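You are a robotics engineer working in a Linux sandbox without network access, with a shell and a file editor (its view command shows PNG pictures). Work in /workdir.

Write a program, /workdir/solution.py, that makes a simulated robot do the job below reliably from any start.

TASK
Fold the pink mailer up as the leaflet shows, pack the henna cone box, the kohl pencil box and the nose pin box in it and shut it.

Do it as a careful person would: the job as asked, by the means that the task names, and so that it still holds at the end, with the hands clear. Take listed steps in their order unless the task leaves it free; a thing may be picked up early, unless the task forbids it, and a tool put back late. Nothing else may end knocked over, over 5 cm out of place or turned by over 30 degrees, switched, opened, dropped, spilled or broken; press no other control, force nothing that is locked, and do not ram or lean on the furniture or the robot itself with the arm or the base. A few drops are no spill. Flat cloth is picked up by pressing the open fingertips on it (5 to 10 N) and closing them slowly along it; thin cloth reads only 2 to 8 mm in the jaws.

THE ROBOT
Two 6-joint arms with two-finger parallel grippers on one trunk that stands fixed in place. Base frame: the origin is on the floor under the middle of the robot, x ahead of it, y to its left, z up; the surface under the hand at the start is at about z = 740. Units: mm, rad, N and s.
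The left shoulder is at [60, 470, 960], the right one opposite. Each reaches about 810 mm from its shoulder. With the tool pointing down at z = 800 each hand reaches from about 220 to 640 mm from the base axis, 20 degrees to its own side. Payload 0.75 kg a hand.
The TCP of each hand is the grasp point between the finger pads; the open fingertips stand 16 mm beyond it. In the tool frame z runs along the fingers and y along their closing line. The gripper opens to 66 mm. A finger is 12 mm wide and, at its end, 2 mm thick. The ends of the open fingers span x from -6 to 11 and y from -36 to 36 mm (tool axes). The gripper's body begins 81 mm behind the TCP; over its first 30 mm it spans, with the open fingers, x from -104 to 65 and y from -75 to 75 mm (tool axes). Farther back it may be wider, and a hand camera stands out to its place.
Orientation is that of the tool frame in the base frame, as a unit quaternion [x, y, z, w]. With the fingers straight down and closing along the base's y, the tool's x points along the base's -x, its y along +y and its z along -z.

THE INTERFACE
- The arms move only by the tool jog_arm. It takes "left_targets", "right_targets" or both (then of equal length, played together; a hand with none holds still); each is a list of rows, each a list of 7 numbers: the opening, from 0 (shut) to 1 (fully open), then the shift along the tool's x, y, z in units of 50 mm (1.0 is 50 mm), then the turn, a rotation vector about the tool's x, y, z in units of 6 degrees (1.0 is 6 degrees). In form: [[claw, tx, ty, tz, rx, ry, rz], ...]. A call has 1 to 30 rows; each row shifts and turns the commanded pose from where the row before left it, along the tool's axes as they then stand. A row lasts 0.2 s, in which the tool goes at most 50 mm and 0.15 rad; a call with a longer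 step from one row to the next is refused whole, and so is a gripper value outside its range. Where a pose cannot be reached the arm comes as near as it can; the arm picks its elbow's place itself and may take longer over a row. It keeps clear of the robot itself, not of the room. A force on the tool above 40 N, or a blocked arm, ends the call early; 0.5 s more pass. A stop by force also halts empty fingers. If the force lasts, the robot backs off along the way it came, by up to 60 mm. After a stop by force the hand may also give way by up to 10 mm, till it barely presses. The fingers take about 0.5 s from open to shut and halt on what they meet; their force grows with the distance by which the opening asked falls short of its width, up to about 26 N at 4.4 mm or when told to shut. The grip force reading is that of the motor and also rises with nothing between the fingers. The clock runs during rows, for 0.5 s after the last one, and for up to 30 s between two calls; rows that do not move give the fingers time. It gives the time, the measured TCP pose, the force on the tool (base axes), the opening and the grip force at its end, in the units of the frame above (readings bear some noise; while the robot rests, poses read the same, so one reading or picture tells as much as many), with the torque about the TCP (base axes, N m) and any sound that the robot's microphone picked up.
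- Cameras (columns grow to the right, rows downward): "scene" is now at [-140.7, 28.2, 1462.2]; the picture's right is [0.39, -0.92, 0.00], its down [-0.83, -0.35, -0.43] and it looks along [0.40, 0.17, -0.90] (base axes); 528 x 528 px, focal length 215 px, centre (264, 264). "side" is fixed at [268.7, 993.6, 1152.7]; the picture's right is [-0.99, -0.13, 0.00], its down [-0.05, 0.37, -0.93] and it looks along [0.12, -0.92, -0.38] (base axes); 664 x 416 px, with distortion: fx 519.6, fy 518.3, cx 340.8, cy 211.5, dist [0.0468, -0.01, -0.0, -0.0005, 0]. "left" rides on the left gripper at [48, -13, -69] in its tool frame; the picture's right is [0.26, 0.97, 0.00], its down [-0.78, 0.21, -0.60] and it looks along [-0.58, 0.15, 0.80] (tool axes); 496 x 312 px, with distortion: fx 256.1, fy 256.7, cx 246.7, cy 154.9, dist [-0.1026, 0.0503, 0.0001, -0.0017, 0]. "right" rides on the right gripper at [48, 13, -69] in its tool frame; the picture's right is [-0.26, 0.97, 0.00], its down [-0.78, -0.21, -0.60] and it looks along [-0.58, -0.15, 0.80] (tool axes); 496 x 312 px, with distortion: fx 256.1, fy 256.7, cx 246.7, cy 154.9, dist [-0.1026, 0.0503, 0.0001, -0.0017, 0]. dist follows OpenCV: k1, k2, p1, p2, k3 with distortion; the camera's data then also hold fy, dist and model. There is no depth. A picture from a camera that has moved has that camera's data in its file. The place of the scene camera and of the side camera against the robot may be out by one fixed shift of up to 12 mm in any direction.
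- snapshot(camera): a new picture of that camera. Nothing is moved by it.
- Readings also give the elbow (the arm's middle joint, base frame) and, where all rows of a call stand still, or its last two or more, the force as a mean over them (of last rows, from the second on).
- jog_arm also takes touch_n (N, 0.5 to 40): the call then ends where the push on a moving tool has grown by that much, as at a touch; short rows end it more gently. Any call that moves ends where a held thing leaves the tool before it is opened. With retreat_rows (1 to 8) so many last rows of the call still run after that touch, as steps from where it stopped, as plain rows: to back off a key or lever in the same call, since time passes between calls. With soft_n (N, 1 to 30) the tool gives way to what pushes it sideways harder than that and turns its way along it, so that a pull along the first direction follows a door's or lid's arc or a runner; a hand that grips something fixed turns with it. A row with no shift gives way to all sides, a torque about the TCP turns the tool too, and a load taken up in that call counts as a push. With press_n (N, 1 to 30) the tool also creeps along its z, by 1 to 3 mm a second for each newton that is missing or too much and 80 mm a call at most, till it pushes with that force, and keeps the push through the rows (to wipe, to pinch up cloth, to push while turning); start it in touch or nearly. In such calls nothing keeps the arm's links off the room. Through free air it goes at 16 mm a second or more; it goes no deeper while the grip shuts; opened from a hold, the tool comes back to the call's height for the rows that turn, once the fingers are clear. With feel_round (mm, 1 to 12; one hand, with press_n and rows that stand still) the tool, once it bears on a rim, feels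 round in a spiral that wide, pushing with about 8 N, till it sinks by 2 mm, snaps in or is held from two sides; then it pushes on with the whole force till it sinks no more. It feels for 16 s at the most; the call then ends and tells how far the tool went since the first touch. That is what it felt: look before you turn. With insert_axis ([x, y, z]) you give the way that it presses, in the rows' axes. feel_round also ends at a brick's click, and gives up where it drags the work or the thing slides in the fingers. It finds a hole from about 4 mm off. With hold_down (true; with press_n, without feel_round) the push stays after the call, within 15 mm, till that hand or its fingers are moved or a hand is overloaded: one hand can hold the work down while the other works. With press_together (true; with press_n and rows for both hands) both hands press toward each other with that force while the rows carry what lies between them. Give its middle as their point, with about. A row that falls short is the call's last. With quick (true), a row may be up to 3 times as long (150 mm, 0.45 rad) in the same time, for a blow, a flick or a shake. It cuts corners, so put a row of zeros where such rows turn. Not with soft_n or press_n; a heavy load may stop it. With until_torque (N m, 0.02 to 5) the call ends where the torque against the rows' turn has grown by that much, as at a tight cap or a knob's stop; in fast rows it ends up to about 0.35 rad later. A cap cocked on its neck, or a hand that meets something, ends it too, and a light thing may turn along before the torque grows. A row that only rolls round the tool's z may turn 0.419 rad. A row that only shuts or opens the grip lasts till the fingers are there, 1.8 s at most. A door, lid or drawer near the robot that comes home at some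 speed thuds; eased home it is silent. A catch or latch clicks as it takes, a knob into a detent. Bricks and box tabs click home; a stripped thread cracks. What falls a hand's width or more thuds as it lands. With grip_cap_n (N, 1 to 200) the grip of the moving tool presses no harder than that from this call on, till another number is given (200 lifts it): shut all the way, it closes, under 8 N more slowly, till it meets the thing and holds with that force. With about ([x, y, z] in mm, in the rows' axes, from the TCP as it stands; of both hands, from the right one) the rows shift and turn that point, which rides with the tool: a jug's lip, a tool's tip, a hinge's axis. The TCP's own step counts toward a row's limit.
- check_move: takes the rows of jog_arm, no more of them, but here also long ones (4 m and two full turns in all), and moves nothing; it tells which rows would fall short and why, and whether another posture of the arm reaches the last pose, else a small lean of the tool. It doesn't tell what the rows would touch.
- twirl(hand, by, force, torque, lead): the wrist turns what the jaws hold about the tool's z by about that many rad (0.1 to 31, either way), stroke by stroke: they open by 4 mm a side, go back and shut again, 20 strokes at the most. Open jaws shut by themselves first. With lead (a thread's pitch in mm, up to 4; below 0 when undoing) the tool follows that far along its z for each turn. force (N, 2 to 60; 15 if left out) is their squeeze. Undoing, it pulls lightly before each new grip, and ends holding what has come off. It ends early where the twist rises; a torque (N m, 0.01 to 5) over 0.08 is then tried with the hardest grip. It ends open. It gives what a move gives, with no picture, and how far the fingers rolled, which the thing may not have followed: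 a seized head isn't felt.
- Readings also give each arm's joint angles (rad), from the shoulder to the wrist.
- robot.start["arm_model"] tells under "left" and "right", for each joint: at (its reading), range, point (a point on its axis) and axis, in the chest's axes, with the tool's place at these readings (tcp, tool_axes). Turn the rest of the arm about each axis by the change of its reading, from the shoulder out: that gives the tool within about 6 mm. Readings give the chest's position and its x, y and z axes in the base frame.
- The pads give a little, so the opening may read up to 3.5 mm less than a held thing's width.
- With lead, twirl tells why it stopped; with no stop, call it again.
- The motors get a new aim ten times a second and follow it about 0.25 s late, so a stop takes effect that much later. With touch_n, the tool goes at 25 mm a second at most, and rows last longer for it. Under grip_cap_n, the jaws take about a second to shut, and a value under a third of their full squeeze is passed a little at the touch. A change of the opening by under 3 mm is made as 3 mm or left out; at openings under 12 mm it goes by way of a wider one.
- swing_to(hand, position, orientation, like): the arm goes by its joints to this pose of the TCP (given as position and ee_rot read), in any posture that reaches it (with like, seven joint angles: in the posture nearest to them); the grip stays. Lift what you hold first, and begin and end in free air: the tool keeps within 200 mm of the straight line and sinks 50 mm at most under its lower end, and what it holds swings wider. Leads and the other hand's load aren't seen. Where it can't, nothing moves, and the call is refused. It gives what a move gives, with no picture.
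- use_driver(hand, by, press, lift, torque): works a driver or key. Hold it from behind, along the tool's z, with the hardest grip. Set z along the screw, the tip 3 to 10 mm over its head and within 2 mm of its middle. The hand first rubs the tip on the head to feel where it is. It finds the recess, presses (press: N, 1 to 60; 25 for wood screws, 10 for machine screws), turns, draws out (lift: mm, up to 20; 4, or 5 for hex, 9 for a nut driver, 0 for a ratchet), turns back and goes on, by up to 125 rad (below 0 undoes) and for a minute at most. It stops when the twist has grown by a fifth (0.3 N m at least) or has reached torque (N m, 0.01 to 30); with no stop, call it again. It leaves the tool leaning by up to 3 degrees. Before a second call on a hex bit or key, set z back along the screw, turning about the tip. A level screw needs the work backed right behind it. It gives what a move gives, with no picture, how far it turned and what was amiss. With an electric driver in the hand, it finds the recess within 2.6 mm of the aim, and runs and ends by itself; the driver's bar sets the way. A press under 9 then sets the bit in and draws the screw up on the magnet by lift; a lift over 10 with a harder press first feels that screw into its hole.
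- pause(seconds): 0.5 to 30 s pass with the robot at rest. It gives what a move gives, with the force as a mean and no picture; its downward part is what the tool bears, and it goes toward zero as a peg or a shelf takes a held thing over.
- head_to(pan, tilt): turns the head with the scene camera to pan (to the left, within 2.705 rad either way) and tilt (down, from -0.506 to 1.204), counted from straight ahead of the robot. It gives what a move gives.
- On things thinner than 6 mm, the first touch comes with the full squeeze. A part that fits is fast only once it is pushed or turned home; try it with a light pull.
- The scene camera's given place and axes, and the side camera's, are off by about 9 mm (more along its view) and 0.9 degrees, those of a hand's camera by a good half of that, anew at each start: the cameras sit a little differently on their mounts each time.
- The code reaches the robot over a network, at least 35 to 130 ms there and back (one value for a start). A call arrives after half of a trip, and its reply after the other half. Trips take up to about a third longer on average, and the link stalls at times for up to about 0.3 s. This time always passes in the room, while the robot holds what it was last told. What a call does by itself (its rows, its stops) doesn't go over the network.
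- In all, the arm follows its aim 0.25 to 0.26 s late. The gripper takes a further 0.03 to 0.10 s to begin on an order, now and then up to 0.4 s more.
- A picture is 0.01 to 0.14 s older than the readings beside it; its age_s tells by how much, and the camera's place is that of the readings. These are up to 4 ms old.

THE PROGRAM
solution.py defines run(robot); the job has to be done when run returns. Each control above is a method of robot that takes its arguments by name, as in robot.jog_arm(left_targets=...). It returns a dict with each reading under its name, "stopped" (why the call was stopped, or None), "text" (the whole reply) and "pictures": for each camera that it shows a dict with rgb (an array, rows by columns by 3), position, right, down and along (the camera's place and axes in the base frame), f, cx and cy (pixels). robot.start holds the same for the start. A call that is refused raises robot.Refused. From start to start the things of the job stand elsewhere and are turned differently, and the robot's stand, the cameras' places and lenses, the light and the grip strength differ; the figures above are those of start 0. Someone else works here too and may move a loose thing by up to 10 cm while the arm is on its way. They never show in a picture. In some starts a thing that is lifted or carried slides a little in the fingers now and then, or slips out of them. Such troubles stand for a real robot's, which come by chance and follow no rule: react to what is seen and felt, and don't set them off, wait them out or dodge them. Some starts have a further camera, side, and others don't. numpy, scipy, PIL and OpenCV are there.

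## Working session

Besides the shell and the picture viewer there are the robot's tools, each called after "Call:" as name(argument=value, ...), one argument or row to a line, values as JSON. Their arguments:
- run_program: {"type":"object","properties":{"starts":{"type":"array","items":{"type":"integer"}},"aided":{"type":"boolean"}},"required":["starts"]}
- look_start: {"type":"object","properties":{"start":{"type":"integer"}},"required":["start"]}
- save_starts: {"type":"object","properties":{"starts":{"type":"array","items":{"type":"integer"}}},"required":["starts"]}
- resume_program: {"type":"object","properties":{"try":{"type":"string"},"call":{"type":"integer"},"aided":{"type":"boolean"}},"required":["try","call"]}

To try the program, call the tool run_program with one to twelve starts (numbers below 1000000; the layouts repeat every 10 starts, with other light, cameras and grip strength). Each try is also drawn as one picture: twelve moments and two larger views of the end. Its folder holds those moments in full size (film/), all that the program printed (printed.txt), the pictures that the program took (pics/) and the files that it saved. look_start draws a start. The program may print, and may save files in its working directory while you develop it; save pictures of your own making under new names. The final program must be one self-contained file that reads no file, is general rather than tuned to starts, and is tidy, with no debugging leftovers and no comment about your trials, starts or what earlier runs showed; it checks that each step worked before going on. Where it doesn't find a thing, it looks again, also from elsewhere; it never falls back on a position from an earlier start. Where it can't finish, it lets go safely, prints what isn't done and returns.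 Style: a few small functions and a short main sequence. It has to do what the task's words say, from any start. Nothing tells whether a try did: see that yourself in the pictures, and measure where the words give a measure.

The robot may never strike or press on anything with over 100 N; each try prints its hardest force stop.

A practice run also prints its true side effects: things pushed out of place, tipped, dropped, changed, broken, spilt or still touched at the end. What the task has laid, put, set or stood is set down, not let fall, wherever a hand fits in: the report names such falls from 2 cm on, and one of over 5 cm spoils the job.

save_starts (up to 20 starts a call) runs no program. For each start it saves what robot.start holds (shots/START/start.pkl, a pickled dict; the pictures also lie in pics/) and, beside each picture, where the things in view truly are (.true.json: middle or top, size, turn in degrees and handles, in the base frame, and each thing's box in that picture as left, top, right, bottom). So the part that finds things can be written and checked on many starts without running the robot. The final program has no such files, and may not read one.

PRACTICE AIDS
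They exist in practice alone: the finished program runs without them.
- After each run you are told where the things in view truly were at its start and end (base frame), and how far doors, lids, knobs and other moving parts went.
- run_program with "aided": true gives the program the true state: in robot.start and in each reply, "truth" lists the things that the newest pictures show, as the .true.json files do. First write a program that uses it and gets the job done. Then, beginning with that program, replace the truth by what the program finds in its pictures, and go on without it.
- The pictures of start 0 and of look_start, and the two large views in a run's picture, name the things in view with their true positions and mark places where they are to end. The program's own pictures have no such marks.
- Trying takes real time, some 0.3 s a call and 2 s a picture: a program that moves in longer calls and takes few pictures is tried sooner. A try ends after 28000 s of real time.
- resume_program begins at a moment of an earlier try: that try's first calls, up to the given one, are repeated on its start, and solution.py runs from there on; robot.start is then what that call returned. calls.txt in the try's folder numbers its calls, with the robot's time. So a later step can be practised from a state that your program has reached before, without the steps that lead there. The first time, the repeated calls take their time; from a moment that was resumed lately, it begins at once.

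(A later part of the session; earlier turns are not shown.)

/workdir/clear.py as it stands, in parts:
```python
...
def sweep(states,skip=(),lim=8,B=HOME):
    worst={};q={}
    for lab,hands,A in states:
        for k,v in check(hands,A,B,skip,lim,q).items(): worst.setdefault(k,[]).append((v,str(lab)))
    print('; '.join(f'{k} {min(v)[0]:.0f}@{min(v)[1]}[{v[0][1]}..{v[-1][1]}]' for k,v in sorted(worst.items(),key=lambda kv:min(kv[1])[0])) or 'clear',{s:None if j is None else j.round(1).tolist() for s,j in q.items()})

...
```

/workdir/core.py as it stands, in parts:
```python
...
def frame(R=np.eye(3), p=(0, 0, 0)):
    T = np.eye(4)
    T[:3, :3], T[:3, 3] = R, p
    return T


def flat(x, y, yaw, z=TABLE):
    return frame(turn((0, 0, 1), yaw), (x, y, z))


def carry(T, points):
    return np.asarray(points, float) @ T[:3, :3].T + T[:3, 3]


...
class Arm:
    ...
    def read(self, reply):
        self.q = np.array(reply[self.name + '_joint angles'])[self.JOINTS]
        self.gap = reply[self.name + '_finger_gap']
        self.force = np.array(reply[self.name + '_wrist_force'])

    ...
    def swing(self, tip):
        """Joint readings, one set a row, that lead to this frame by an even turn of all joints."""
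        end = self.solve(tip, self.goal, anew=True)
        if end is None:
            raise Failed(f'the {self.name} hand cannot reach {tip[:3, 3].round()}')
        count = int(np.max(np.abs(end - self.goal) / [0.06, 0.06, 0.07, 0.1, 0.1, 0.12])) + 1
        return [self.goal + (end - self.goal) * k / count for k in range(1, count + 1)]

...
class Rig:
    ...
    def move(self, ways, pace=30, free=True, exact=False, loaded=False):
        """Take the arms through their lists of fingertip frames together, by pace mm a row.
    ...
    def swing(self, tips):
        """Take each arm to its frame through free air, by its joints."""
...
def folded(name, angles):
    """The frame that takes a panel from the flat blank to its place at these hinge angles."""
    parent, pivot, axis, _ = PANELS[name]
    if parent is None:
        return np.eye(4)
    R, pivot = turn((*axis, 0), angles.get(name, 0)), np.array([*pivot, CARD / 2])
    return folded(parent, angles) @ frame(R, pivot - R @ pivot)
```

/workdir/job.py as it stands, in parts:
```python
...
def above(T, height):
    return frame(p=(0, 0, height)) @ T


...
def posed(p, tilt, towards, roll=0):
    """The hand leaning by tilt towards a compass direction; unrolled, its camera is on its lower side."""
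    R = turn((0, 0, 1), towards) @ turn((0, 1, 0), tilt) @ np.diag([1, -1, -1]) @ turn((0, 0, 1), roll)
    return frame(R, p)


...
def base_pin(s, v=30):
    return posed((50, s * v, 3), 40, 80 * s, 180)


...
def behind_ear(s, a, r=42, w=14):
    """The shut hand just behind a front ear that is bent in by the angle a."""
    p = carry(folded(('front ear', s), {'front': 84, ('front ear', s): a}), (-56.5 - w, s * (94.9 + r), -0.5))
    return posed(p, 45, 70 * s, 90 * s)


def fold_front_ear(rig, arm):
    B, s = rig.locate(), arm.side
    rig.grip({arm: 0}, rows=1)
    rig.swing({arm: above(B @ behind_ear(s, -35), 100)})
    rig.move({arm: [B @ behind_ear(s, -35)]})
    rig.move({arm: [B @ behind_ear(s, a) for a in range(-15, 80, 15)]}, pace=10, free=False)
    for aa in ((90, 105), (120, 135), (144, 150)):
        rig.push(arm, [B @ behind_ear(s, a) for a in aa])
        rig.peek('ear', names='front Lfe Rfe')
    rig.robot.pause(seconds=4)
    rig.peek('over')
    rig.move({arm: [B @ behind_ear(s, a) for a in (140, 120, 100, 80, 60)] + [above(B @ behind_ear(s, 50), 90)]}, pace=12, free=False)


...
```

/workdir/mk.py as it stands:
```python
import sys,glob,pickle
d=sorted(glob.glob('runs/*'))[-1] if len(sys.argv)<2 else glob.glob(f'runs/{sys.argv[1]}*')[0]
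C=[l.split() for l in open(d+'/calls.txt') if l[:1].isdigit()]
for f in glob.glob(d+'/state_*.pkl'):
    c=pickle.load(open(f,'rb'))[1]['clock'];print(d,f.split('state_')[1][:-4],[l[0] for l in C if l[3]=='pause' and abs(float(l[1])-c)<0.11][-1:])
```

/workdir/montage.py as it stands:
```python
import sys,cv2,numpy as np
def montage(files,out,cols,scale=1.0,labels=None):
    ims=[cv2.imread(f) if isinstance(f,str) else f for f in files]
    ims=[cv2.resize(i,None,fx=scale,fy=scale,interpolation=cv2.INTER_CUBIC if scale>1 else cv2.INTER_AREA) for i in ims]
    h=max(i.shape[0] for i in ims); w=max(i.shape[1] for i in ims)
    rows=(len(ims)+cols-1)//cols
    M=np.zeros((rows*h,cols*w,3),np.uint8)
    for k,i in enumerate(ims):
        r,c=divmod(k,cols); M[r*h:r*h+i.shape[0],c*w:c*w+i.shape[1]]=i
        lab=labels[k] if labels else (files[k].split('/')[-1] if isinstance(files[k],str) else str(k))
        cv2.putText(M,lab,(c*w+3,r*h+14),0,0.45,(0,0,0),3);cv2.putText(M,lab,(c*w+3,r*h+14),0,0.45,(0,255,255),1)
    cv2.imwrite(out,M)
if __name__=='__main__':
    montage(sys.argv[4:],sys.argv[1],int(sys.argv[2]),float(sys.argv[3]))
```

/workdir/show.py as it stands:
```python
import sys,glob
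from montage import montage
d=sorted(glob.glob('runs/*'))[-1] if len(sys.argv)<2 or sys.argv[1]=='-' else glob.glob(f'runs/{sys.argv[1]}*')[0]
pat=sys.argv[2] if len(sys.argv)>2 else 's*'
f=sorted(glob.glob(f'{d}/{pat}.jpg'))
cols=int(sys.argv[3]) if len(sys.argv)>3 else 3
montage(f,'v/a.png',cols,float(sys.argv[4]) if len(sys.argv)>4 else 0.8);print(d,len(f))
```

```bash
cd /workdir && cat clear.py && cat t7.py && cat runs/038*/printed.txt runs/037*/printed.txt
```

```text
from dev import *
from scipy.spatial import cKDTree
def _box(x,y,z,n=6):
    g=[np.linspace(a,b,max(2,int(abs(b-a)/n)+1)) for a,b in (x,y,z)]
    P=np.stack(np.meshgrid(*g,indexing='ij'),-1);m=np.zeros(P.shape[:3],bool);m[[0,-1]]=m[:,[0,-1]]=m[:,:,[0,-1]]=True
    return P[m]
import functools
@functools.cache
def hand_points(gap,side=1):
    out={}
    for s,n in ((1,'+'),(-1,'-')):
        f=[]
        for d in np.r_[0:70:2.5]:
            for x in np.linspace(-4.6-0.358*min(d,62),5+0.208*min(d,62),3+int(d/8)):
                for y in (0,1+0.41*min(d,58)): f.append((x,s*(gap/2+y),-d))
        f=np.array(f);out['tip'+n]=f[f[:,2]>-9];out['fin'+n]=np.r_[f[f[:,2]<=-9],_box((-22,18),(s*gap/2,s*(gap/2+25)),(-88,-70))]
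    out['rail']=_box((-22,16),(-76,76),(-113,-89))
    out['cam']=_box((20,61),(-13*side-12,-13*side+12),(-110,-87))
    out['d405']=_box((-119,-25),(-22,22),(-155,-112),9)
    out['body']=_box((-32,22),(-22,22),(-235,-113),9)
    return out
def panel_dist(P,name,A):
    T=folded(name,A);Q=carry(np.linalg.inv(T),P);poly=np.array(PANELS[name][3],float)
    a,b=poly,np.roll(poly,-1,0);d=b-a
    t=np.clip(((Q[:,None,:2]-a)*d).sum(2)/(d*d).sum(1),0,1);e=np.linalg.norm(Q[:,None,:2]-a-t[...,None]*d,axis=2).min(1)
    cr=d[:,0]*(Q[:,None,1]-a[:,1])-d[:,1]*(Q[:,None,0]-a[:,0]);ins=(cr>=0).all(1)|(cr<=0).all(1)
    return np.hypot(np.where(ins,0,e),np.maximum(np.abs(Q[:,2]-1.5)-1.5,0))
from job import *
_st=pickle.load(open('/workdir/shots/16/start.pkl','rb'))
ARMS={1:Arm('left',_st),-1:Arm('right',_st)}
W={1:1,-1:1}
def check(hands,A,B=HOME,skip=(),lim=10,q={}):
    """hands: {side:(tip frame in base, gap)} -> {what:clearance}"""
    out={};pts={}
    for s,(T,gap) in hands.items():
        n='LR'[s<0];arm=ARMS[s];hp={k:carry(T,v) for k,v in hand_points(gap,s).items()};pts[s]=np.concatenate(list(hp.values()))
        j=arm.solve(T,q[s]) if q.get(s) is not None else arm.solve(T,arm.zero,anew=W[s])
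        if j is None: out[n+' IK']=-99
        else:
            if q.get(s) is not None and np.abs(j-q[s]).max()>0.6: out[n+' jump']=-np.abs(j-q[s]).max()
            if abs(j[4])<0.2: out[n+' sing']=abs(j[4])
        q[s]=j
        for k,P in hp.items():
            Q=carry(np.linalg.inv(B),P)
            if k[:3] not in('tip','fin'): out[f'{n}{k}/table']=Q[:,2].min()
            elif Q[:,2].min()<0: out[f'{n}{k}/table']=Q[:,2].min()
            out[f'{n}{k}/plate']=np.hypot(np.maximum(P[:,0]-165,0),np.maximum(P[:,2]-835,0)).min()-12
            for name in PANELS:
                if np.linalg.norm(Q.mean(0)-carry(folded(name,A),(*np.mean(PANELS[name][3],0),0)))>210: continue
                key=f'{n}{k}/{short(name)}'
                if not any(x in key for x in skip): out[key]=panel_dist(Q,name,A).min()
    if len(pts)==2: out['hands']=cKDTree(pts[1]).query(pts[-1])[0].min()-25
    return {k:v for k,v in out.items() if v<lim}
def sweep(states,skip=(),lim=8,B=HOME):
    worst={};q={}
    for lab,hands,A in states:
        for k,v in check(hands,A,B,skip,lim,q).items(): worst.setdefault(k,[]).append((v,str(lab)))
    print('; '.join(f'{k} {min(v)[0]:.0f}@{min(v)[1]}[{v[0][1]}..{v[-1][1]}]' for k,v in sorted(worst.items(),key=lambda kv:min(kv[1])[0])) or 'clear',{s:None if j is None else j.round(1).tolist() for s,j in q.items()})

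def best(make,grid,A,skip=(),n=4,B=HOME,cap=25):
    res=[]
    for g in itertools.product(*grid):
        c=check(make(*g),A,B,skip,cap,{});k=min(c,key=c.get) if c else '';res.append((round(min(c.values(),default=cap),1),g,k))
    res.sort(key=lambda r:-r[0]);return ' | '.join(f'{r[0]} {r[1]} {r[2]}' for r in res[:n])
from clear import *
B=flat(370,15,0)
SK=('tip','fin+/table','fin-/table','fin+/base','fin-/base')
A={'front':82,**{(w+' ear',s):91 for w in ('front','back') for s in (1,-1)}}
print('handle',end=' ');sweep([(a,{-1:(B@on_handle(a),3),1:(B@middle_pin(),66)},{**A,'back':a}) for a in (0,30,60)],skip=SK+('fin+/Rbe','fin-/Rbe'),B=B,lim=14)
A['back']=91;P={-1:(B@on_handle(91),3)}
print('lid',end=' ');sweep([(a,{1:(B@on_lid(a),0),**P},{**A,'lid':-a}) for a in (-12,0,20,40,60,80)],skip=SK+('Rfin',),B=B,lim=14)
A['lid']=-43
for s in (1,-1):
    n='LR'[s<0];m='RL'[s<0];P={-1:(B@on_handle(91),3)} if s>0 else {1:(B@side_keys(1)[-1][0],10)}
    print('roll',end=' ');sweep([(i,{s:(B@T,g),**P},{**A,('outer',s):o,('top',s):(n_-o)/2,('inner',s):(n_-o)/2}) for i,(T,g,o,n_) in enumerate(side_keys(s))],skip=SK+('fin',),B=B,lim=14)
pin [ 3.8  3.9 19.1] [1.3 0.  2.3]
FAILED a move was cut short: stopped in row 4 (left hand): the force on the tool passed its limit at 40 N (the readings are from after the stop); the commanded pose is now the measured one ['ears_l:6', 'ears:201', 'fold_front_ear:183']
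[1] failed [368.3  15.   -2.3] Lfe=-3 Rfe=-7 front=80 F [ 4 -2 -4] [-1 -2  6] gap 0 66
pin [ 2.6  4.1 26.1] [1.6 0.1 2.6]
[1] over [367.8  14.9  -2.4] Lfe=162 front=77 Rfe=-7 F [ 5 -2 -2] [ 2  2 26] gap 0 66
[2] front ear [367.9  14.9  -2.4] Lfe=94 Rfe=-7 front=77 F [ 0  0 -3] [ 3  2 26] gap 0 66
lift 1 [28.6, 26.9, 1.4] [-6.1  5.6  9. ]
FAILED a move was cut short: stopped in row 3 (left hand): the held thing left the tool; the commanded pose is now the measured one ['ears_l:6', 'ears:202', 'fold_back_ear:194']
[3] failed [369.6  14.9  -3.3] Lbe=100 Lfe=94 Rfe=-7 F [0 0 6] [-3 -3  8] gap 0 66
```

View /workdir/start0/pics/000_scene.png

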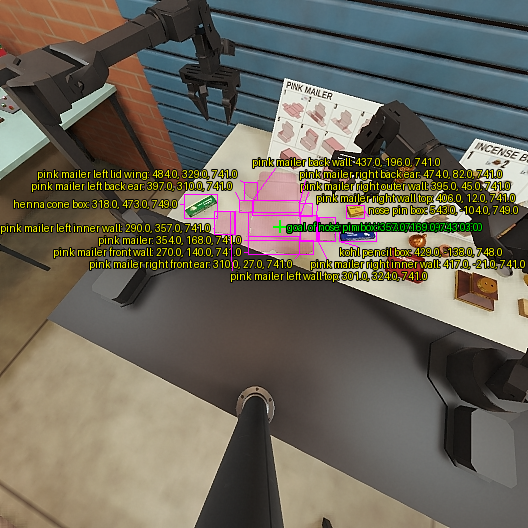

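```bash
cd /workdir && python - <<'E'
import re
s=open('job.py').read()
s=s.replace("""    rig.swing({arm: above(B @ behind_ear(s, -35), 100)})
    rig.move({arm: [B @ behind_ear(s, -35)]})
""","""    start = B @ frame(p=(-28, 0, 0)) @ behind_ear(s, -30)
    rig.swing({arm: above(start, 100)})
    rig.move({arm: [start, B @ behind_ear(s, -30)]})
""")
open('job.py','w').write(s)
E
cat > t8.py <<'E'
from clear import *
B=flat(370,15,0)
SK=('tip+/table','tip-/table','fin+/table','fin-/table','fin+/base','fin-/base')
for s in (1,-1):
  A={'front':80,('front ear',s):-7}
  st=B@frame(p=(-28,0,0))@behind_ear(s,-30)
  sweep([(h,{s:(above(st,h),0),-s:(B@base_pin(-s,55),66)},A) for h in (100,80,60,40,20,0)],skip=SK,B=B,lim=16)
  sweep([(a,{s:(B@behind_ear(s,a),0),-s:(B@base_pin(-s,55),66)},{'front':80,('front ear',s):max(a+5,-7)}) for a in range(-30,151,20)],skip=SK+('tip',),B=B,lim=16)
E
python t8.py
```

```text
Ld405/plate -2@0[40..0]; Rtip+/back 0@0[100..0]; Rtip-/base 0@0[100..0]; Rfin+/back 2@0[100..0]; Rd405/Ri 11@0[100..0]; Rd405/table 12@0[100..0]; Rfin-/Ro 14@0[100..0]; Lfin+/Lfe 15@0[0..0]; Lfin-/Lfe 15@0[0..0] {1: [0.6, 0.5, 2.3, 1.5, 0.8, 2.1], -1: [0.6, 0.9, 1.5, 1.0, 0.7, 1.3]}
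Lfin+/Lfe 0@-10[-30..150]; Lfin-/Lfe 0@-10[-30..150]; Rfin+/back 2@-10[-30..150]; Rd405/Ri 11@-10[-30..150]; Rd405/table 12@-10[-30..150]; Rfin-/Ro 14@-10[-30..150]; Lfin-/Lo 15@-10[-10..-10] {1: [0.7, 0.7, 1.8, 1.2, 0.8, 2.5], -1: [0.6, 0.9, 1.5, 1.0, 0.7, 1.3]}
Rd405/plate -2@0[40..0]; Ltip+/base 0@0[100..0]; Ltip-/back 0@0[100..0]; Lfin-/back 2@0[100..0]; Ld405/Li 11@0[100..0]; Ld405/table 12@0[100..0]; Lfin+/Lo 14@0[100..0]; Rfin+/Rfe 15@0[0..0]; Rfin-/Rfe 15@0[0..0] {-1: [0.7, 0.6, 2.2, 1.5, 0.7, 2.1], 1: [0.6, 0.8, 1.6, 1.1, 0.7, 1.2]}
Rfin+/Rfe 0@-10[-30..150]; Rfin-/Rfe 0@-10[-30..150]; Lfin-/back 2@-10[-30..150]; Ld405/Li 11@-10[-30..150]; Ld405/table 12@-10[-30..150]; Lfin+/Lo 14@-10[-30..150]; Rfin+/Ro 15@-10[-10..-10] {-1: [0.7, 0.7, 1.8, 1.2, 0.8, 2.5], 1: [0.6, 0.8, 1.6, 1.1, 0.7, 1.2]}
```

```bash
cd /workdir && python - <<'E'
s=open('job.py').read()
s=s.replace("return posed(p, 45, 70 * s, 90 * s)","return posed(p, np.interp(a, (-35, 30), (25, 45)), np.interp(a, (-35, 30), (90, 70)) * s, 90 * s)")
s=s.replace("""    start = B @ frame(p=(-28, 0, 0)) @ behind_ear(s, -30)
    rig.swing({arm: above(start, 100)})
    rig.move({arm: [start, B @ behind_ear(s, -30)]})
""","""    start = B @ frame(p=(-14, 0, 0)) @ behind_ear(s, -35)
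    rig.swing({arm: above(start, 100)})
    rig.move({arm: [start, B @ behind_ear(s, -35)]})
""")
s=s.replace("for aa in ((90, 105), (120, 135), (144, 150)):","for aa in ((90, 105), (120, 130), (136, 140)):").replace("(140, 120, 100, 80, 60)","(120, 100, 80, 60)")
open('job.py','w').write(s)
E
sed -i 's/p=(-28,0,0))@behind_ear(s,-30)/p=(-14,0,0))@behind_ear(s,-35)/' t8.py; python t8.py | cut -c1-330
```

```text
L IK -99@20[40..20]; Ld405/plate -2@0[0..0]; Rtip+/back 0@0[100..0]; Rtip-/base 0@0[100..0]; Rfin+/back 2@0[100..0]; Rd405/Ri 11@0[100..0]; Rd405/table 12@0[100..0]; Lfin+/Lfe 12@0[0..0]; Lfin-/Lfe 12@0[0..0]; Rfin-/Ro 14@0[100..0] {1: [0.8, 0.4, 2.2, 1.1, 0.3, 3.0], -1: [0.6, 0.9, 1.5, 1.0, 0.7, 1.3]}
Ld405/plate -1@-30[-30..-30]; Lfin+/Lfe 0@-10[-30..150]; Lfin-/Lfe 0@-10[-30..150]; Rfin+/back 2@-10[-30..150]; Rd405/Ri 11@-10[-30..150]; Rd405/table 12@-10[-30..150]; Rfin-/Ro 14@-10[-30..150] {1: [0.7, 0.7, 1.8, 1.2, 0.8, 2.5], -1: [0.6, 0.9, 1.5, 1.0, 0.7, 1.3]}
R IK -99@0[0..0]; Rd405/plate -2@0[0..0]; Ltip+/base 0@0[100..0]; Ltip-/back 0@0[100..0]; Lfin-/back 2@0[100..0]; Ld405/Li 11@0[100..0]; Ld405/table 12@0[100..0]; Rfin+/Rfe 12@0[0..0]; Rfin-/Rfe 12@0[0..0]; Lfin+/Lo 14@0[100..0] {-1: None, 1: [0.6, 0.8, 1.6, 1.1, 0.7, 1.2]}
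R IK -99@-30[-30..-30]; Rd405/plate -1@-30[-30..-30]; Rfin+/Rfe 0@-10[-30..150]; Rfin-/Rfe 0@-10[-30..150]; Lfin-/back 2@-10[-30..150]; Ld405/Li 11@-10[-30..150]; Ld405/table 12@-10[-30..150]; Lfin+/Lo 14@-10[-30..150] {-1: [0.7, 0.7, 1.8, 1.2, 0.8, 2.5], 1: [0.6, 0.8, 1.6, 1.1, 0.7, 1.2]}
```

Call:
resume_program(
  try="036_start16",
  call=120,
  aided=true,
)

```text
start 16: the program ran to its end; ended at 247 s after 16 calls; force stops 0; side effects: eid box is still touched; eid box back is still touched; picture: runs/039_start16/film.png
truly, at the start (base frame, mm): pink mailer middle [330.0, 42.0, 741.0], turned -94.0 degrees; henna cone box middle [614.0, 385.0, 749.0], turned -178.0 degrees; pink mailer inside top [334.0, 42.0, 743.0], turned -94.0 degrees; kohl pencil box middle [559.0, -178.0, 748.0], turned -93.0 degrees; nose pin box middle [668.0, -114.0, 749.0], turned 90.0 degrees; pink mailer left outer wall middle [339.0, 172.0, 741.0], turned to -0.0 degrees (shut 90.0, open 0.0); pink mailer left wall top middle [341.0, 207.0, 741.0], turned to 0.0 degrees (shut 90.0, open 0.0); pink mailer left front ear middle [252.0, 168.0, 741.0], turned to -0.0 degrees (shut 90.0, open 0.0); pink mailer left inner wall middle [343.0, 241.0, 741.0], turned to 0.0 degrees (shut 90.0, open 0.0); pink mailer left back ear middle [424.0, 157.0, 741.0], turned to 0.0 degrees (shut 90.0, open 0.0); pink mailer front wall middle [243.0, 48.0, 741.0], turned to -0.0 degrees (shut 90.0, open 0.0); pink mailer right outer wall middle [322.0, -87.0, 741.0], turned to -0.0 degrees (shut 90.0, open 0.0); pink mailer right front ear middle [236.0, -72.0, 741.0], turned to -0.0 degrees (shut 90.0, open 0.0); pink mailer right wall top middle [320.0, -122.0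, 741.0], turned to 0.0 degrees (shut 90.0, open 0.0); pink mailer right inner wall middle [317.0, -156.0, 741.0], turned to 0.0 degrees (shut 90.0, open 0.0); pink mailer back wall middle [418.0, 37.0, 741.0], turned to -0.0 degrees (shut 90.0, open 0.0)
truly, at the end (base frame, mm): pink mailer middle [368.0, 16.0, 741.0], turned -92.0 degrees; henna cone box middle [614.0, 385.0, 749.0], turned -178.0 degrees; pink mailer inside top [372.0, 15.0, 743.0], turned -92.0 degrees; kohl pencil box middle [272.0, -388.0, 748.0], turned 90.0 degrees; nose pin box middle [668.0, -114.0, 749.0], turned 90.0 degrees; pink mailer right back ear middle [450.0, -108.0, 742.0], turned to 0.1 degrees (shut 90.0, open 0.0); pink mailer back wall middle [457.0, 12.0, 741.0], turned to -0.0 degrees (shut 90.0, open 0.0); pink mailer right outer wall middle [363.0, -114.0, 742.0], turned to 0.0 degrees (shut 90.0, open 0.0); pink mailer left front ear middle [310.0, 138.0, 771.0], turned to -7.3 degrees (shut 90.0, open 0.0); pink mailer right wall top middle [362.0, -149.0, 742.0], turned to 0.0 degrees (shut 90.0, open 0.0); pink mailer right front ear middle [300.0, -102.0, 771.0], turned to -7.3 degrees (shut 90.0, open 0.0); pink mailer right lid wing middle [539.0, -102.0, 742.0], turned to 0.1 degrees (shut 90.0, open 0.0); pink mailer front wall middle [308.0, 18.0, 773.0], turned to 83.4 degrees (shut 90.0, open 0.0); pink mailer lid middle [543.0, 8.0, 742.0], turned to 0.0 degrees (shut 90.0, open 0.0); pink mailer right inner wall middle [360.0, -183.0, 742.0], turned to -0.0 degrees (shut 90.0, open 0.0); pink mailer left outer wall middle [374.0, 145.0, 742.0], turned to 0.0 degrees (shut 90.0, open 0.0)
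truly, parts that move: pink mailer left outer wall turns from 90 (shut) to 0 (open) degrees: -0 at the start, -0 to -0 on the way, 0 at the end; pink mailer left wall top turns from 90 (shut) to 0 (open) degrees: 0 at the start, 0 to 0 on the way, 0 at the end; pink mailer left front ear turns from 90 (shut) to 0 (open) degrees: -0 at the start, -7.3 to -0 on the way, -7.3 at the end; pink mailer left inner wall turns from 90 (shut) to 0 (open) degrees: 0 at the start, 0 to 0 on the way, 0 at the end; pink mailer left back ear turns from 90 (shut) to 0 (open) degrees: 0 at the start, 0 to 0.1 on the way, 0.1 at the end; pink mailer front wall turns from 90 (shut) to 0 (open) degrees: -0 at the start, -0 to 83.4 on the way, 83.4 at the end; pink mailer right outer wall turns from 90 (shut) to 0 (open) degrees: -0 at the start, -0 to -0 on the way, 0 at the end; pink mailer right front ear turns from 90 (shut) to 0 (open) degrees: -0 at the start, -7.3 to -0 on the way, -7.3 at the end
pin [ 4.   4.1 22.4] [1.  0.5 2.9]
FAILED the left hand cannot reach [272. 147. 778.] ['ears_l:6', 'ears:202', 'fold_front_ear:184']
[1] failed [368.3  15.6  -2.2] Lfe=-7 Rfe=-7 front=83 F [0 1 2] [ 3  5 21] gap 0 66
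```

```bash
cd /workdir && python - <<'E'
s=open('job.py').read()
s=s.replace("np.interp(a, (-35, 30), (25, 45)), np.interp(a, (-35, 30), (90, 70)) * s","45, np.interp(a, (-35, 30), (88, 70)) * s")
s=s.replace("frame(p=(-14, 0, 0)) @ behind_ear(s, -35)","frame(p=(-8, 0, 0)) @ behind_ear(s, -35)")
open('job.py','w').write(s)
E
sed -i 's/p=(-14,0,0))@behind_ear(s,-35)/p=(-8,0,0))@behind_ear(s,-35)/' t8.py; python t8.py | cut -c1-400
```

```text
Ld405/plate -12@0[40..0]; Rtip+/back 0@0[100..0]; Rtip-/base 0@0[100..0]; Rfin+/back 2@0[100..0]; Lfin+/Lfe 7@0[40..0]; Lfin-/Lfe 9@0[40..0]; Rd405/Ri 11@0[100..0]; Rd405/table 12@0[100..0]; Ltip-/Lfe 13@40[40..20]; Ltip+/Lfe 14@40[40..20]; Rfin-/Ro 14@0[100..0] {1: [0.7, 0.5, 2.4, 1.9, 0.7, 1.9], -1: [0.6, 0.9, 1.5, 1.0, 0.7, 1.3]}
Ld405/plate -2@-30[-30..-30]; Lfin+/Lfe 0@-10[-30..150]; Lfin-/Lfe 0@-10[-30..150]; Rfin+/back 2@-10[-30..150]; Rd405/Ri 11@-10[-30..150]; Rd405/table 12@-10[-30..150]; Rfin-/Ro 14@-10[-30..150]; Lfin-/Lo 15@-10[-10..-10] {1: [0.7, 0.7, 1.8, 1.2, 0.8, 2.5], -1: [0.6, 0.9, 1.5, 1.0, 0.7, 1.3]}
Rd405/plate -12@0[40..0]; Ltip+/base 0@0[100..0]; Ltip-/back 0@0[100..0]; Lfin-/back 2@0[100..0]; Rfin-/Rfe 7@0[40..0]; Rfin+/Rfe 9@0[40..0]; Ld405/Li 11@0[100..0]; Ld405/table 12@0[100..0]; Rtip+/Rfe 13@40[40..20]; Rtip-/Rfe 14@40[40..20]; Lfin+/Lo 14@0[100..0] {-1: [0.7, 0.5, 2.3, 1.9, 0.6, 2.0], 1: [0.6, 0.8, 1.6, 1.1, 0.7, 1.2]}
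Rd405/plate -2@-30[-30..-30]; Rfin+/Rfe 0@-10[-30..150]; Rfin-/Rfe 0@-10[-30..150]; Lfin-/back 2@-10[-30..150]; Ld405/Li 11@-10[-30..150]; Ld405/table 12@-10[-30..150]; Lfin+/Lo 14@-10[-30..150]; Rfin+/Ro 15@-10[-10..-10] {-1: [0.7, 0.7, 1.8, 1.2, 0.8, 2.5], 1: [0.6, 0.8, 1.6, 1.1, 0.7, 1.2]}
```

```bash
cd /workdir && cat > t8.py <<'E'
from clear import *
B=flat(370,15,0)
SK=('tip+/table','tip-/table','fin+/table','fin-/table','fin+/base','fin-/base')
def be(s,a,roll,r=42,w=14):
    p = carry(folded(('front ear', s), {'front': 84, ('front ear', s): a}), (-56.5 - w, s * (94.9 + r), -0.5))
    return posed(p, 45, np.interp(a, (-35, 30), (88, 70)) * s, roll * s)
for roll in (0,-45,-90,45):
 for s in (1,-1):
  m='RL'[s<0];sk=SK+(m+'tip',m+'fin',m+'d405')
  A={'front':80,('front ear',s):-7}
  st=B@frame(p=(-8,0,0))@be(s,-35,roll)
  print(roll,s,end=' ')
  sweep([(h,{s:(above(st,h),0),-s:(B@base_pin(-s,55),66)},A) for h in (100,80,60,40,20,0)]+[(a,{s:(B@be(s,a,roll),0),-s:(B@base_pin(-s,55),66)},{'front':80,('front ear',s):max(a+25,-7)}) for a in range(-30,151,20)],skip=sk+('tip',),B=B,lim=16)
E
python t8.py | cut -c1-400
```

```text
0 1 Lfin+/Lfe 0@-10[40..50]; Lfin-/Lfe 9@-30[-30..10]; Rd405/table 12@-10[100..150]; Lfin+/Lo 14@-10[-10..10]; Lfin-/Lo 15@10[-10..10] {1: [0.7, 0.7, 1.8, 1.2, 0.8, -2.2], -1: [0.6, 0.9, 1.5, 1.0, 0.7, 1.3]}
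0 -1 Rfin-/Rfe 0@-10[40..50]; Rfin+/Rfe 9@-30[-30..10]; Ld405/table 12@-10[100..150]; Rfin-/Ro 14@-10[-10..10]; Rfin+/Ro 15@10[-10..10] {-1: [0.7, 0.7, 1.7, 1.2, 0.8, -2.2], 1: [0.6, 0.8, 1.6, 1.1, 0.7, 1.2]}
-45 1 Lfin+/Lfe 0@-30[40..30]; Lfin-/Lfe 0@-30[20..150]; Rd405/table 12@-10[100..150]; Lfin+/Lo 14@10[-10..30]; Lfin-/front 16@150[150..150] {1: [0.7, 0.7, 1.8, 1.2, 0.8, -1.4], -1: [0.6, 0.9, 1.5, 1.0, 0.7, 1.3]}
-45 -1 Rfin-/Rfe 0@-30[40..30]; Rfin+/Rfe 0@-30[20..150]; Ld405/table 12@-10[100..150]; Rfin-/Ro 14@10[-10..30]; Rfin+/front 16@150[150..150] {-1: [0.7, 0.7, 1.7, 1.2, 0.8, -1.4], 1: [0.6, 0.8, 1.6, 1.1, 0.7, 1.2]}
-90 1 Lfin+/Lfe 0@-30[40..30]; Lfin-/Lfe 0@-10[40..150]; Rd405/table 12@-10[100..150]; Lfin+/Lo 15@-10[-10..-10] {1: [0.7, 0.7, 1.8, 1.2, 0.8, -0.7], -1: [0.6, 0.9, 1.5, 1.0, 0.7, 1.3]}
-90 -1 Rfin+/Rfe 0@-10[40..150]; Rfin-/Rfe 0@-30[40..30]; Ld405/table 12@-10[100..150]; Rfin-/Ro 15@-10[-10..-10] {-1: [0.7, 0.7, 1.7, 1.2, 0.8, -0.6], 1: [0.6, 0.8, 1.6, 1.1, 0.7, 1.2]}
45 1 L IK -99@110[80..150]; Lfin+/Lfe 0@-30[40..30]; Lfin-/Lfe 7@-30[40..150]; Rd405/table 12@-10[100..150]; Lfin-/front 12@150[150..150]; Lfin-/Lo 14@-10[-10..30]; Lfin+/Lo 15@-10[-10..-10] {1: None, -1: [0.6, 0.9, 1.5, 1.0, 0.7, 1.3]}
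45 -1 R IK -99@10[80..70]; Rfin-/Rfe 0@-30[40..30]; Rfin+/Rfe 7@-30[40..150]; Ld405/table 12@-10[100..150]; Rfin+/front 12@150[150..150]; Rfin+/Ro 14@-10[-10..30]; Rfin-/Ro 15@-10[-10..-10] {-1: [0.7, 0.7, 1.7, 1.2, 0.8, -2.9], 1: [0.6, 0.8, 1.6, 1.1, 0.7, 1.2]}
```

```bash
cd /workdir && python - <<'E'
s=open('job.py').read()
s=s.replace("45, np.interp(a, (-35, 30), (88, 70)) * s, 90 * s)","45, np.interp(a, (-10, 70), (108, 70)) * s, -90 * s)")
open('job.py','w').write(s)
E
cat > t8.py <<'E'
from clear import *
B=flat(370,15,0)
SK=('tip+/table','tip-/table','fin+/table','fin-/table','fin+/base','fin-/base')
for s in (1,-1):
  m='RL'[s<0];sk=SK+(m+'tip',m+'fin',m+'d405')
  A={'front':80,('front ear',s):-7}
  st=B@frame(p=(-8,0,0))@behind_ear(s,-35)
  sweep([(h,{s:(above(st,h),0),-s:(B@base_pin(-s,55),66)},A) for h in (100,80,60,40,20,0)],skip=sk,B=B,lim=16)
  sweep([(a,{s:(B@behind_ear(s,a),0),-s:(B@base_pin(-s,55),66)},{'front':80,('front ear',s):max(a+15,-7)}) for a in range(-30,151,20)],skip=sk+('tip',),B=B,lim=16)
E
python t8.py | cut -c1-400
```

```text
Lfin-/Lfe 8@0[20..0]; Rd405/table 12@0[100..0]; Lfin+/Lfe 13@20[20..0]; Ltip-/Lfe 15@40[40..20]; Ltip+/Lfe 15@40[40..40] {1: [0.8, 0.5, 2.5, 2.6, 0.6, -1.4], -1: [0.6, 0.9, 1.5, 1.0, 0.7, 1.3]}
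Lfin-/Lfe 0@-10[-30..150]; Lfin+/Lfe 4@-10[-30..150]; Rd405/table 12@-10[-30..150]; Lfin+/Lo 16@-10[-10..-10] {1: [0.7, 0.7, 1.8, 1.2, 0.8, -0.7], -1: [0.6, 0.9, 1.5, 1.0, 0.7, 1.3]}
Rfin+/Rfe 8@0[20..0]; Ld405/table 12@0[100..0]; Rfin-/Rfe 13@20[20..0]; Rtip+/Rfe 15@40[40..20]; Rtip-/Rfe 15@40[40..40] {-1: [0.9, 0.5, 2.4, 2.6, 0.5, -1.4], 1: [0.6, 0.8, 1.6, 1.1, 0.7, 1.2]}
Rfin+/Rfe 0@-10[-30..150]; Rfin-/Rfe 4@-10[-30..150]; Ld405/table 12@-10[-30..150]; Rfin-/Ro 16@-10[-10..-10] {-1: [0.7, 0.7, 1.7, 1.2, 0.8, -0.6], 1: [0.6, 0.8, 1.6, 1.1, 0.7, 1.2]}
```

```bash
cd /workdir && sed -i 's/(108, 70)/(100, 70)/' job.py && python t8.py | cut -c1-200
```

```text
Lfin-/Lfe 5@0[40..0]; Lfin+/Lfe 10@20[40..0]; Rd405/table 12@0[100..0]; Ltip-/Lfe 14@40[40..20]; Ltip+/Lfe 14@40[40..20] {1: [0.7, 0.5, 2.4, 2.3, 0.6, -1.3], -1: [0.6, 0.9, 1.5, 1.0, 0.7, 1.3]}
Lfin-/Lfe 0@-10[-30..150]; Lfin+/Lfe 2@-10[-30..150]; Rd405/table 12@-10[-30..150]; Lfin+/Lo 15@-10[-10..-10] {1: [0.7, 0.7, 1.8, 1.2, 0.8, -0.7], -1: [0.6, 0.9, 1.5, 1.0, 0.7, 1.3]}
Rfin+/Rfe 5@0[40..0]; Rfin-/Rfe 10@20[40..0]; Ld405/table 12@0[100..0]; Rtip+/Rfe 14@40[40..20]; Rtip-/Rfe 14@40[40..20] {-1: [0.8, 0.5, 2.3, 2.3, 0.6, -1.3], 1: [0.6, 0.8, 1.6, 1.1, 0.7, 1.2]}
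Rfin+/Rfe 0@-10[-30..150]; Rfin-/Rfe 2@-10[-30..150]; Ld405/table 12@-10[-30..150]; Rfin-/Ro 15@-10[-10..-10] {-1: [0.7, 0.7, 1.7, 1.2, 0.8, -0.6], 1: [0.6, 0.8, 1.6, 1.1, 0.7, 1.2]}
```

Call:
resume_program(
  try="036_start16",
  call=120,
  aided=true,
)

```text
start 16: the program ran to its end; ended at 594 s after 235 calls; force stops 1, the hardest at 44 N; side effects: eid box right front ear is still touched; eid box left roll is still touched; eid box left inner is still touched; picture: runs/040_start16/film.png
truly, at the start (base frame, mm): pink mailer middle [330.0, 42.0, 741.0], turned -94.0 degrees; henna cone box middle [614.0, 385.0, 749.0], turned -178.0 degrees; pink mailer inside top [334.0, 42.0, 743.0], turned -94.0 degrees; kohl pencil box middle [559.0, -178.0, 748.0], turned -93.0 degrees; nose pin box middle [668.0, -114.0, 749.0], turned 90.0 degrees; pink mailer left outer wall middle [339.0, 172.0, 741.0], turned to -0.0 degrees (shut 90.0, open 0.0); pink mailer left wall top middle [341.0, 207.0, 741.0], turned to 0.0 degrees (shut 90.0, open 0.0); pink mailer left front ear middle [252.0, 168.0, 741.0], turned to -0.0 degrees (shut 90.0, open 0.0); pink mailer left inner wall middle [343.0, 241.0, 741.0], turned to 0.0 degrees (shut 90.0, open 0.0); pink mailer left back ear middle [424.0, 157.0, 741.0], turned to 0.0 degrees (shut 90.0, open 0.0); pink mailer front wall middle [243.0, 48.0, 741.0], turned to -0.0 degrees (shut 90.0, open 0.0); pink mailer right outer wall middle [322.0, -87.0, 741.0], turned to -0.0 degrees (shut 90.0, open 0.0); pink mailer right front ear middle [236.0, -72.0, 741.0], turned to -0.0 degrees (shut 90.0, open 0.0); pink mailer right wall top middle [320.0, -122.0, 741.0], turned to 0.0 degrees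 (shut 90.0, open 0.0); pink mailer right inner wall middle [317.0, -156.0, 741.0], turned to 0.0 degrees (shut 90.0, open 0.0); pink mailer back wall middle [418.0, 37.0, 741.0], turned to -0.0 degrees (shut 90.0, open 0.0)
truly, at the end (base frame, mm): pink mailer middle [376.0, 22.0, 743.0], turned -99.0 degrees; henna cone box middle [614.0, 385.0, 749.0], turned -178.0 degrees; pink mailer inside top [380.0, 21.0, 745.0], turned -99.0 degrees; kohl pencil box middle [272.0, -388.0, 748.0], turned 90.0 degrees; nose pin box middle [669.0, -116.0, 749.0], turned 91.0 degrees; pink mailer left inner wall middle [396.0, 144.0, 814.0], turned to 85.7 degrees (shut 90.0, open 0.0); pink mailer left wall top middle [399.0, 165.0, 790.0], turned to 5.7 degrees (shut 90.0, open 0.0); pink mailer right front ear middle [328.0, -58.0, 775.0], turned to 111.0 degrees (shut 90.0, open 0.0); pink mailer right outer wall middle [355.0, -107.0, 744.0], turned to 0.1 degrees (shut 90.0, open 0.0); pink mailer left outer wall middle [395.0, 141.0, 765.0], turned to 45.5 degrees (shut 90.0, open 0.0); pink mailer left front ear middle [359.0, 123.0, 774.0], turned to 83.7 degrees (shut 90.0, open 0.0); pink mailer right back ear middle [443.0, -106.0, 757.0], turned to 33.5 degrees (shut 90.0, open 0.0); pink mailer right wall top middle [350.0, -141.0, 744.0], turned to -0.0 degrees (shut 90.0, open 0.0); pink mailer front wall middle [319.0, 31.0, 775.0], turned to 87.5 degrees (shut 90.0, open 0.0); pink mailer back wall middle [463.0, 8.0, 742.0], turned to 0.1 degrees (shut 90.0, open 0.0); pink mailer right inner wall middle [344.0, -175.0, 744.0], turned to -0.0 degrees (shut 90.0, open 0.0)
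truly, parts that move: pink mailer left outer wall turns from 90 (shut) to 0 (open) degrees: -0 at the start, -1.1 to 47.6 on the way, 45.5 at the end; pink mailer left wall top turns from 90 (shut) to 0 (open) degrees: 0 at the start, -0.1 to 19.2 on the way, 5.7 at the end; pink mailer left front ear turns from 90 (shut) to 0 (open) degrees: -0 at the start, -7.3 to 142.7 on the way, 83.7 at the end; pink mailer left inner wall turns from 90 (shut) to 0 (open) degrees: 0 at the start, -0.1 to 154.4 on the way, 85.7 at the end; pink mailer left back ear turns from 90 (shut) to 0 (open) degrees: 0 at the start, 0 to 156 on the way, 90.7 at the end; pink mailer front wall turns from 90 (shut) to 0 (open) degrees: -0 at the start, -0 to 88 on the way, 87.5 at the end; pink mailer right outer wall turns from 90 (shut) to 0 (open) degrees: -0 at the start, -0 to 0.3 on the way, 0.1 at the end; pink mailer right front ear turns from 90 (shut) to 0 (open) degrees: -0 at the start, -7.3 to 144.1 on the way, 111 at the end
ear [372.2  58.5   0.6] Rfe=106 front=83 Lfe=83 F [ 7 -6 28] [-2 -3  2] gap 66 0
[9] ear [372.2  58.5   0.6] Rfe=132 front=79 Lfe=83 F [ 7 -5 27] [-2 -4  2] gap 66 0
[10] ear [372.2  58.5   0.6] Rfe=144 front=78 Lfe=83 F [ 6 -4 27] [2 0 1] gap 66 0
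[11] over [372.2  58.5   0.6] Rfe=144 Lbe=146 front=78 Lfe=83 F [ 6 -4 27] [2 0 1] gap 66 0
[12] front ear [372.2  58.5   0.6] Lbe=146 Rfe=83 front=78 Lfe=83 F [ 6 -5 28] [ 4  3 -2] gap 66 0
lift 0 [34.3, 33.0, 17.3] [-5.9 -7.7  5.5]
[13] over [373.4  60.    2. ] Lbe=147 Rbe=34 front=78 Lfe=83 Rfe=83 F [ 4 -2 28] [0 1 1] gap 66 29
[14] == ears_r [371.6  61.6   1.6] Lbe=91 Lfe=83 front=78 Rfe=83 Rbe=34 F [ 1 -1 -3] [4 3 1] gap 66 29
pin [ 3.6 -4.9 17.3] [1.4 2.  2.3]
[15] handle [371.2  62.1   1.8] Rbe=34 front=78 Lfe=83 Rfe=83 Lbe=91 F [ 1 -2 22] [-2 -2 -2] gap 66 0
[16] half [371.1  62.    1.7] front=78 Rbe=34 Lfe=83 Rfe=83 Lbe=91 F [ 3 -2 24] [ 5  7 -2] gap 66 0
[17] alone [370.1  63.6   1.6] Rbe=34 Rfe=83 front=78 Lbe=91 Lfe=83 F [ 4 -3  1] [2 1 1] gap 66 0
[18] == raise_back [366.3  63.1   1.8] Rfe=78 Rbe=34 front=81 Lfe=83 Lbe=91 F [ 4 -3  0] [1 1 2] gap 66 0
[19] over [365.9  62.9   1.8] Rfe=77 Rbe=34 front=81 Lbe=91 F [-6  5  0] [1 2 1] gap 0 0
[20] == bend_lid_back [365.6  62.6   1.9] Rfe=77 Rbe=34 front=81 Lfe=83 Lbe=91 F [ 4 -2  1] [0 0 2] gap 0 0
lift 0 [0.0, 0.0, 0.0] [-0.6 -0.1 -3.2]
lift 1 [30.3, 29.9, 2.7] [ 0.3  1.1 -2. ]
[21] stood [366.4  41.7   0.9] Li=70 Rfe=97 Lt=11 Lo=4 Lfe=83 Rbe=34 front=83 Lbe=91 F [-3  5  3] [-1 -1  2] gap 28 0
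[22] over [367.4  40.3  -0.2] Li=154 Lfe=82 Rfe=98 Lt=18 Rbe=34 Lbe=91 front=83 F [-1  1  4] [ 0 -1  2] gap 27 0
[23] == pre_l [366.4  44.8  -0.2] Rfe=93 Rbe=34 Li=82 front=82 Lt=6 Lfe=82 F [ 0 -1 -3] [0 0 2] gap 28 0
[24] roll4 [369.8  39.   -1. ] Li=110 Lt=2 Rfe=100 Ro=0 Lo=-0 Lfe=82 Rt=-0 Rbe=34 front=81 Lbe=91 Ri=-0 F [-6 12 22] [ 0 -2  2] gap 59 0
[25] roll6 [371.1  35.7  -0.7] Li=107 Lt=6 Rfe=102 Lo=-0 Ro=0 Lfe=82 Rt=-0 Rbe=34 front=82 Lbe=91 Ri=-0 F [ 2 17 -2] [ -1 -11   6] gap 60 0
[26] roll8 [371.   25.5  -1.2] Li=86 Lt=9 Rfe=113 Ro=0 Lo=39 Lfe=82 Rbe=34 Rt=-0 front=84 back=-0 Lbe=91 F [ 2 19  9] [ -4 -15   8] gap 62 2
FAILED a move was cut short: stopped in row 5 (left hand): the force on the tool passed its limit at 44 N (the readings are from after the stop); the commanded pose is now the measured one ['roll_l:9', 'roll_side:278', 'push:262']
[27] failed [375.6  21.9  -8.9] Li=86 Lt=6 Rfe=111 Lo=46 Lfe=84 Rbe=34 front=88 F [0 0 2] [-1 -2  0] gap 62 0
```

```bash
cd /workdir && head -30 runs/040*/printed.txt && python mk.py && python show.py - 's00[4-7]*' 2 1
```

```text
pin [ 4.1  4.5 24.8] [0.9 0.6 2.7]
[1] ear [368.1  15.1  -2.4] Lfe=103 front=84 Rfe=-7 F [-2  3  2] [ 2  3 26] gap 0 66
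[2] ear [368.1  15.1  -2.4] Lfe=132 front=79 Rfe=-7 F [-2  4  2] [ 2  4 27] gap 0 66
[3] ear [368.1  15.1  -2.4] Lfe=143 front=78 F [ 3 -2 -2] [ 3  2 28] gap 0 66
[4] over [368.1  15.1  -2.4] Lfe=143 front=78 F [ 3 -2 -2] [ 3  2 28] gap 0 66
[5] front ear [368.1  15.1  -2.4] Lfe=83 Rfe=-7 front=78 F [ 4 -2 -2] [ 1  2 27] gap 0 66
lift 1 [28.6, 28.6, 0.0] [-4.5  3.9 11.9]
lift 1 [18.0, 10.9, 3.1] [-3.7  3.8 -4.8]
[6] over [368.   15.1  -2.4] Lbe=156 Rfe=-7 Lfe=83 F [ 1 -1  2] [ 2  3 24] gap 28 66
[7] == ears_l [366.9  14.   -2.3] Lfe=83 Rfe=-7 F [ 1 -1  0] [4 2 1] gap 28 66
pin [ 7.7 -6.4 27.5] [4.3 0.4 5.2]
[8] ear [372.2  58.5   0.6] Rfe=106 front=83 Lfe=83 F [ 7 -6 28] [-2 -3  2] gap 66 0
[9] ear [372.2  58.5   0.6] Rfe=132 front=79 Lfe=83 F [ 7 -5 27] [-2 -4  2] gap 66 0
[10] ear [372.2  58.5   0.6] Rfe=144 front=78 Lfe=83 F [ 6 -4 27] [2 0 1] gap 66 0
[11] over [372.2  58.5   0.6] Rfe=144 Lbe=146 front=78 Lfe=83 F [ 6 -4 27] [2 0 1] gap 66 0
[12] front ear [372.2  58.5   0.6] Lbe=146 Rfe=83 front=78 Lfe=83 F [ 6 -5 28] [ 4  3 -2] gap 66 0
lift 0 [34.3, 33.0, 17.3] [-5.9 -7.7  5.5]
[13] over [373.4  60.    2. ] Lbe=147 Rbe=34 front=78 Lfe=83 Rfe=83 F [ 4 -2 28] [0 1 1] gap 66 29
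[14] == ears_r [371.6  61.6   1.6] Lbe=91 Lfe=83 front=78 Rfe=83 Rbe=34 F [ 1 -1 -3] [4 3 1] gap 66 29
pin [ 3.6 -4.9 17.3] [1.4 2.  2.3]
[15] handle [371.2  62.1   1.8] Rbe=34 front=78 Lfe=83 Rfe=83 Lbe=91 F [ 1 -2 22] [-2 -2 -2] gap 66 0
[16] half [371.1  62.    1.7] front=78 Rbe=34 Lfe=83 Rfe=83 Lbe=91 F [ 3 -2 24] [ 5  7 -2] gap 66 0
[17] alone [370.1  63.6   1.6] Rbe=34 Rfe=83 front=78 Lbe=91 Lfe=83 F [ 4 -3  1] [2 1 1] gap 66 0
[18] == raise_back [366.3  63.1   1.8] Rfe=78 Rbe=34 front=81 Lfe=83 Lbe=91 F [ 4 -3  0] [1 1 2] gap 66 0
[19] over [365.9  62.9   1.8] Rfe=77 Rbe=34 front=81 Lbe=91 F [-6  5  0] [1 2 1] gap 0 0
[20] == bend_lid_back [365.6  62.6   1.9] Rfe=77 Rbe=34 front=81 Lfe=83 Lbe=91 F [ 4 -2  1] [0 0 2] gap 0 0
lift 0 [0.0, 0.0, 0.0] [-0.6 -0.1 -3.2]
lift 1 [30.3, 29.9, 2.7] [ 0.3  1.1 -2. ]
[21] stood [366.4  41.7   0.9] Li=70 Rfe=97 Lt=11 Lo=4 Lfe=83 Rbe=34 front=83 Lbe=91 F [-3  5  3] [-1 -1  2] gap 28 0
[22] over [367.4  40.3  -0.2] Li=154 Lfe=82 Rfe=98 Lt=18 Rbe=34 Lbe=91 front=83 F [-1  1  4] [ 0 -1  2] gap 27 0
runs/040_start16 ears_l ['189']
runs/040_start16 pre_l ['335']
runs/040_start16 ears_r ['247']
runs/040_start16 raise_back ['283']
runs/040_start16 bend_lid_back ['296']
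runs/040_start16 4
```

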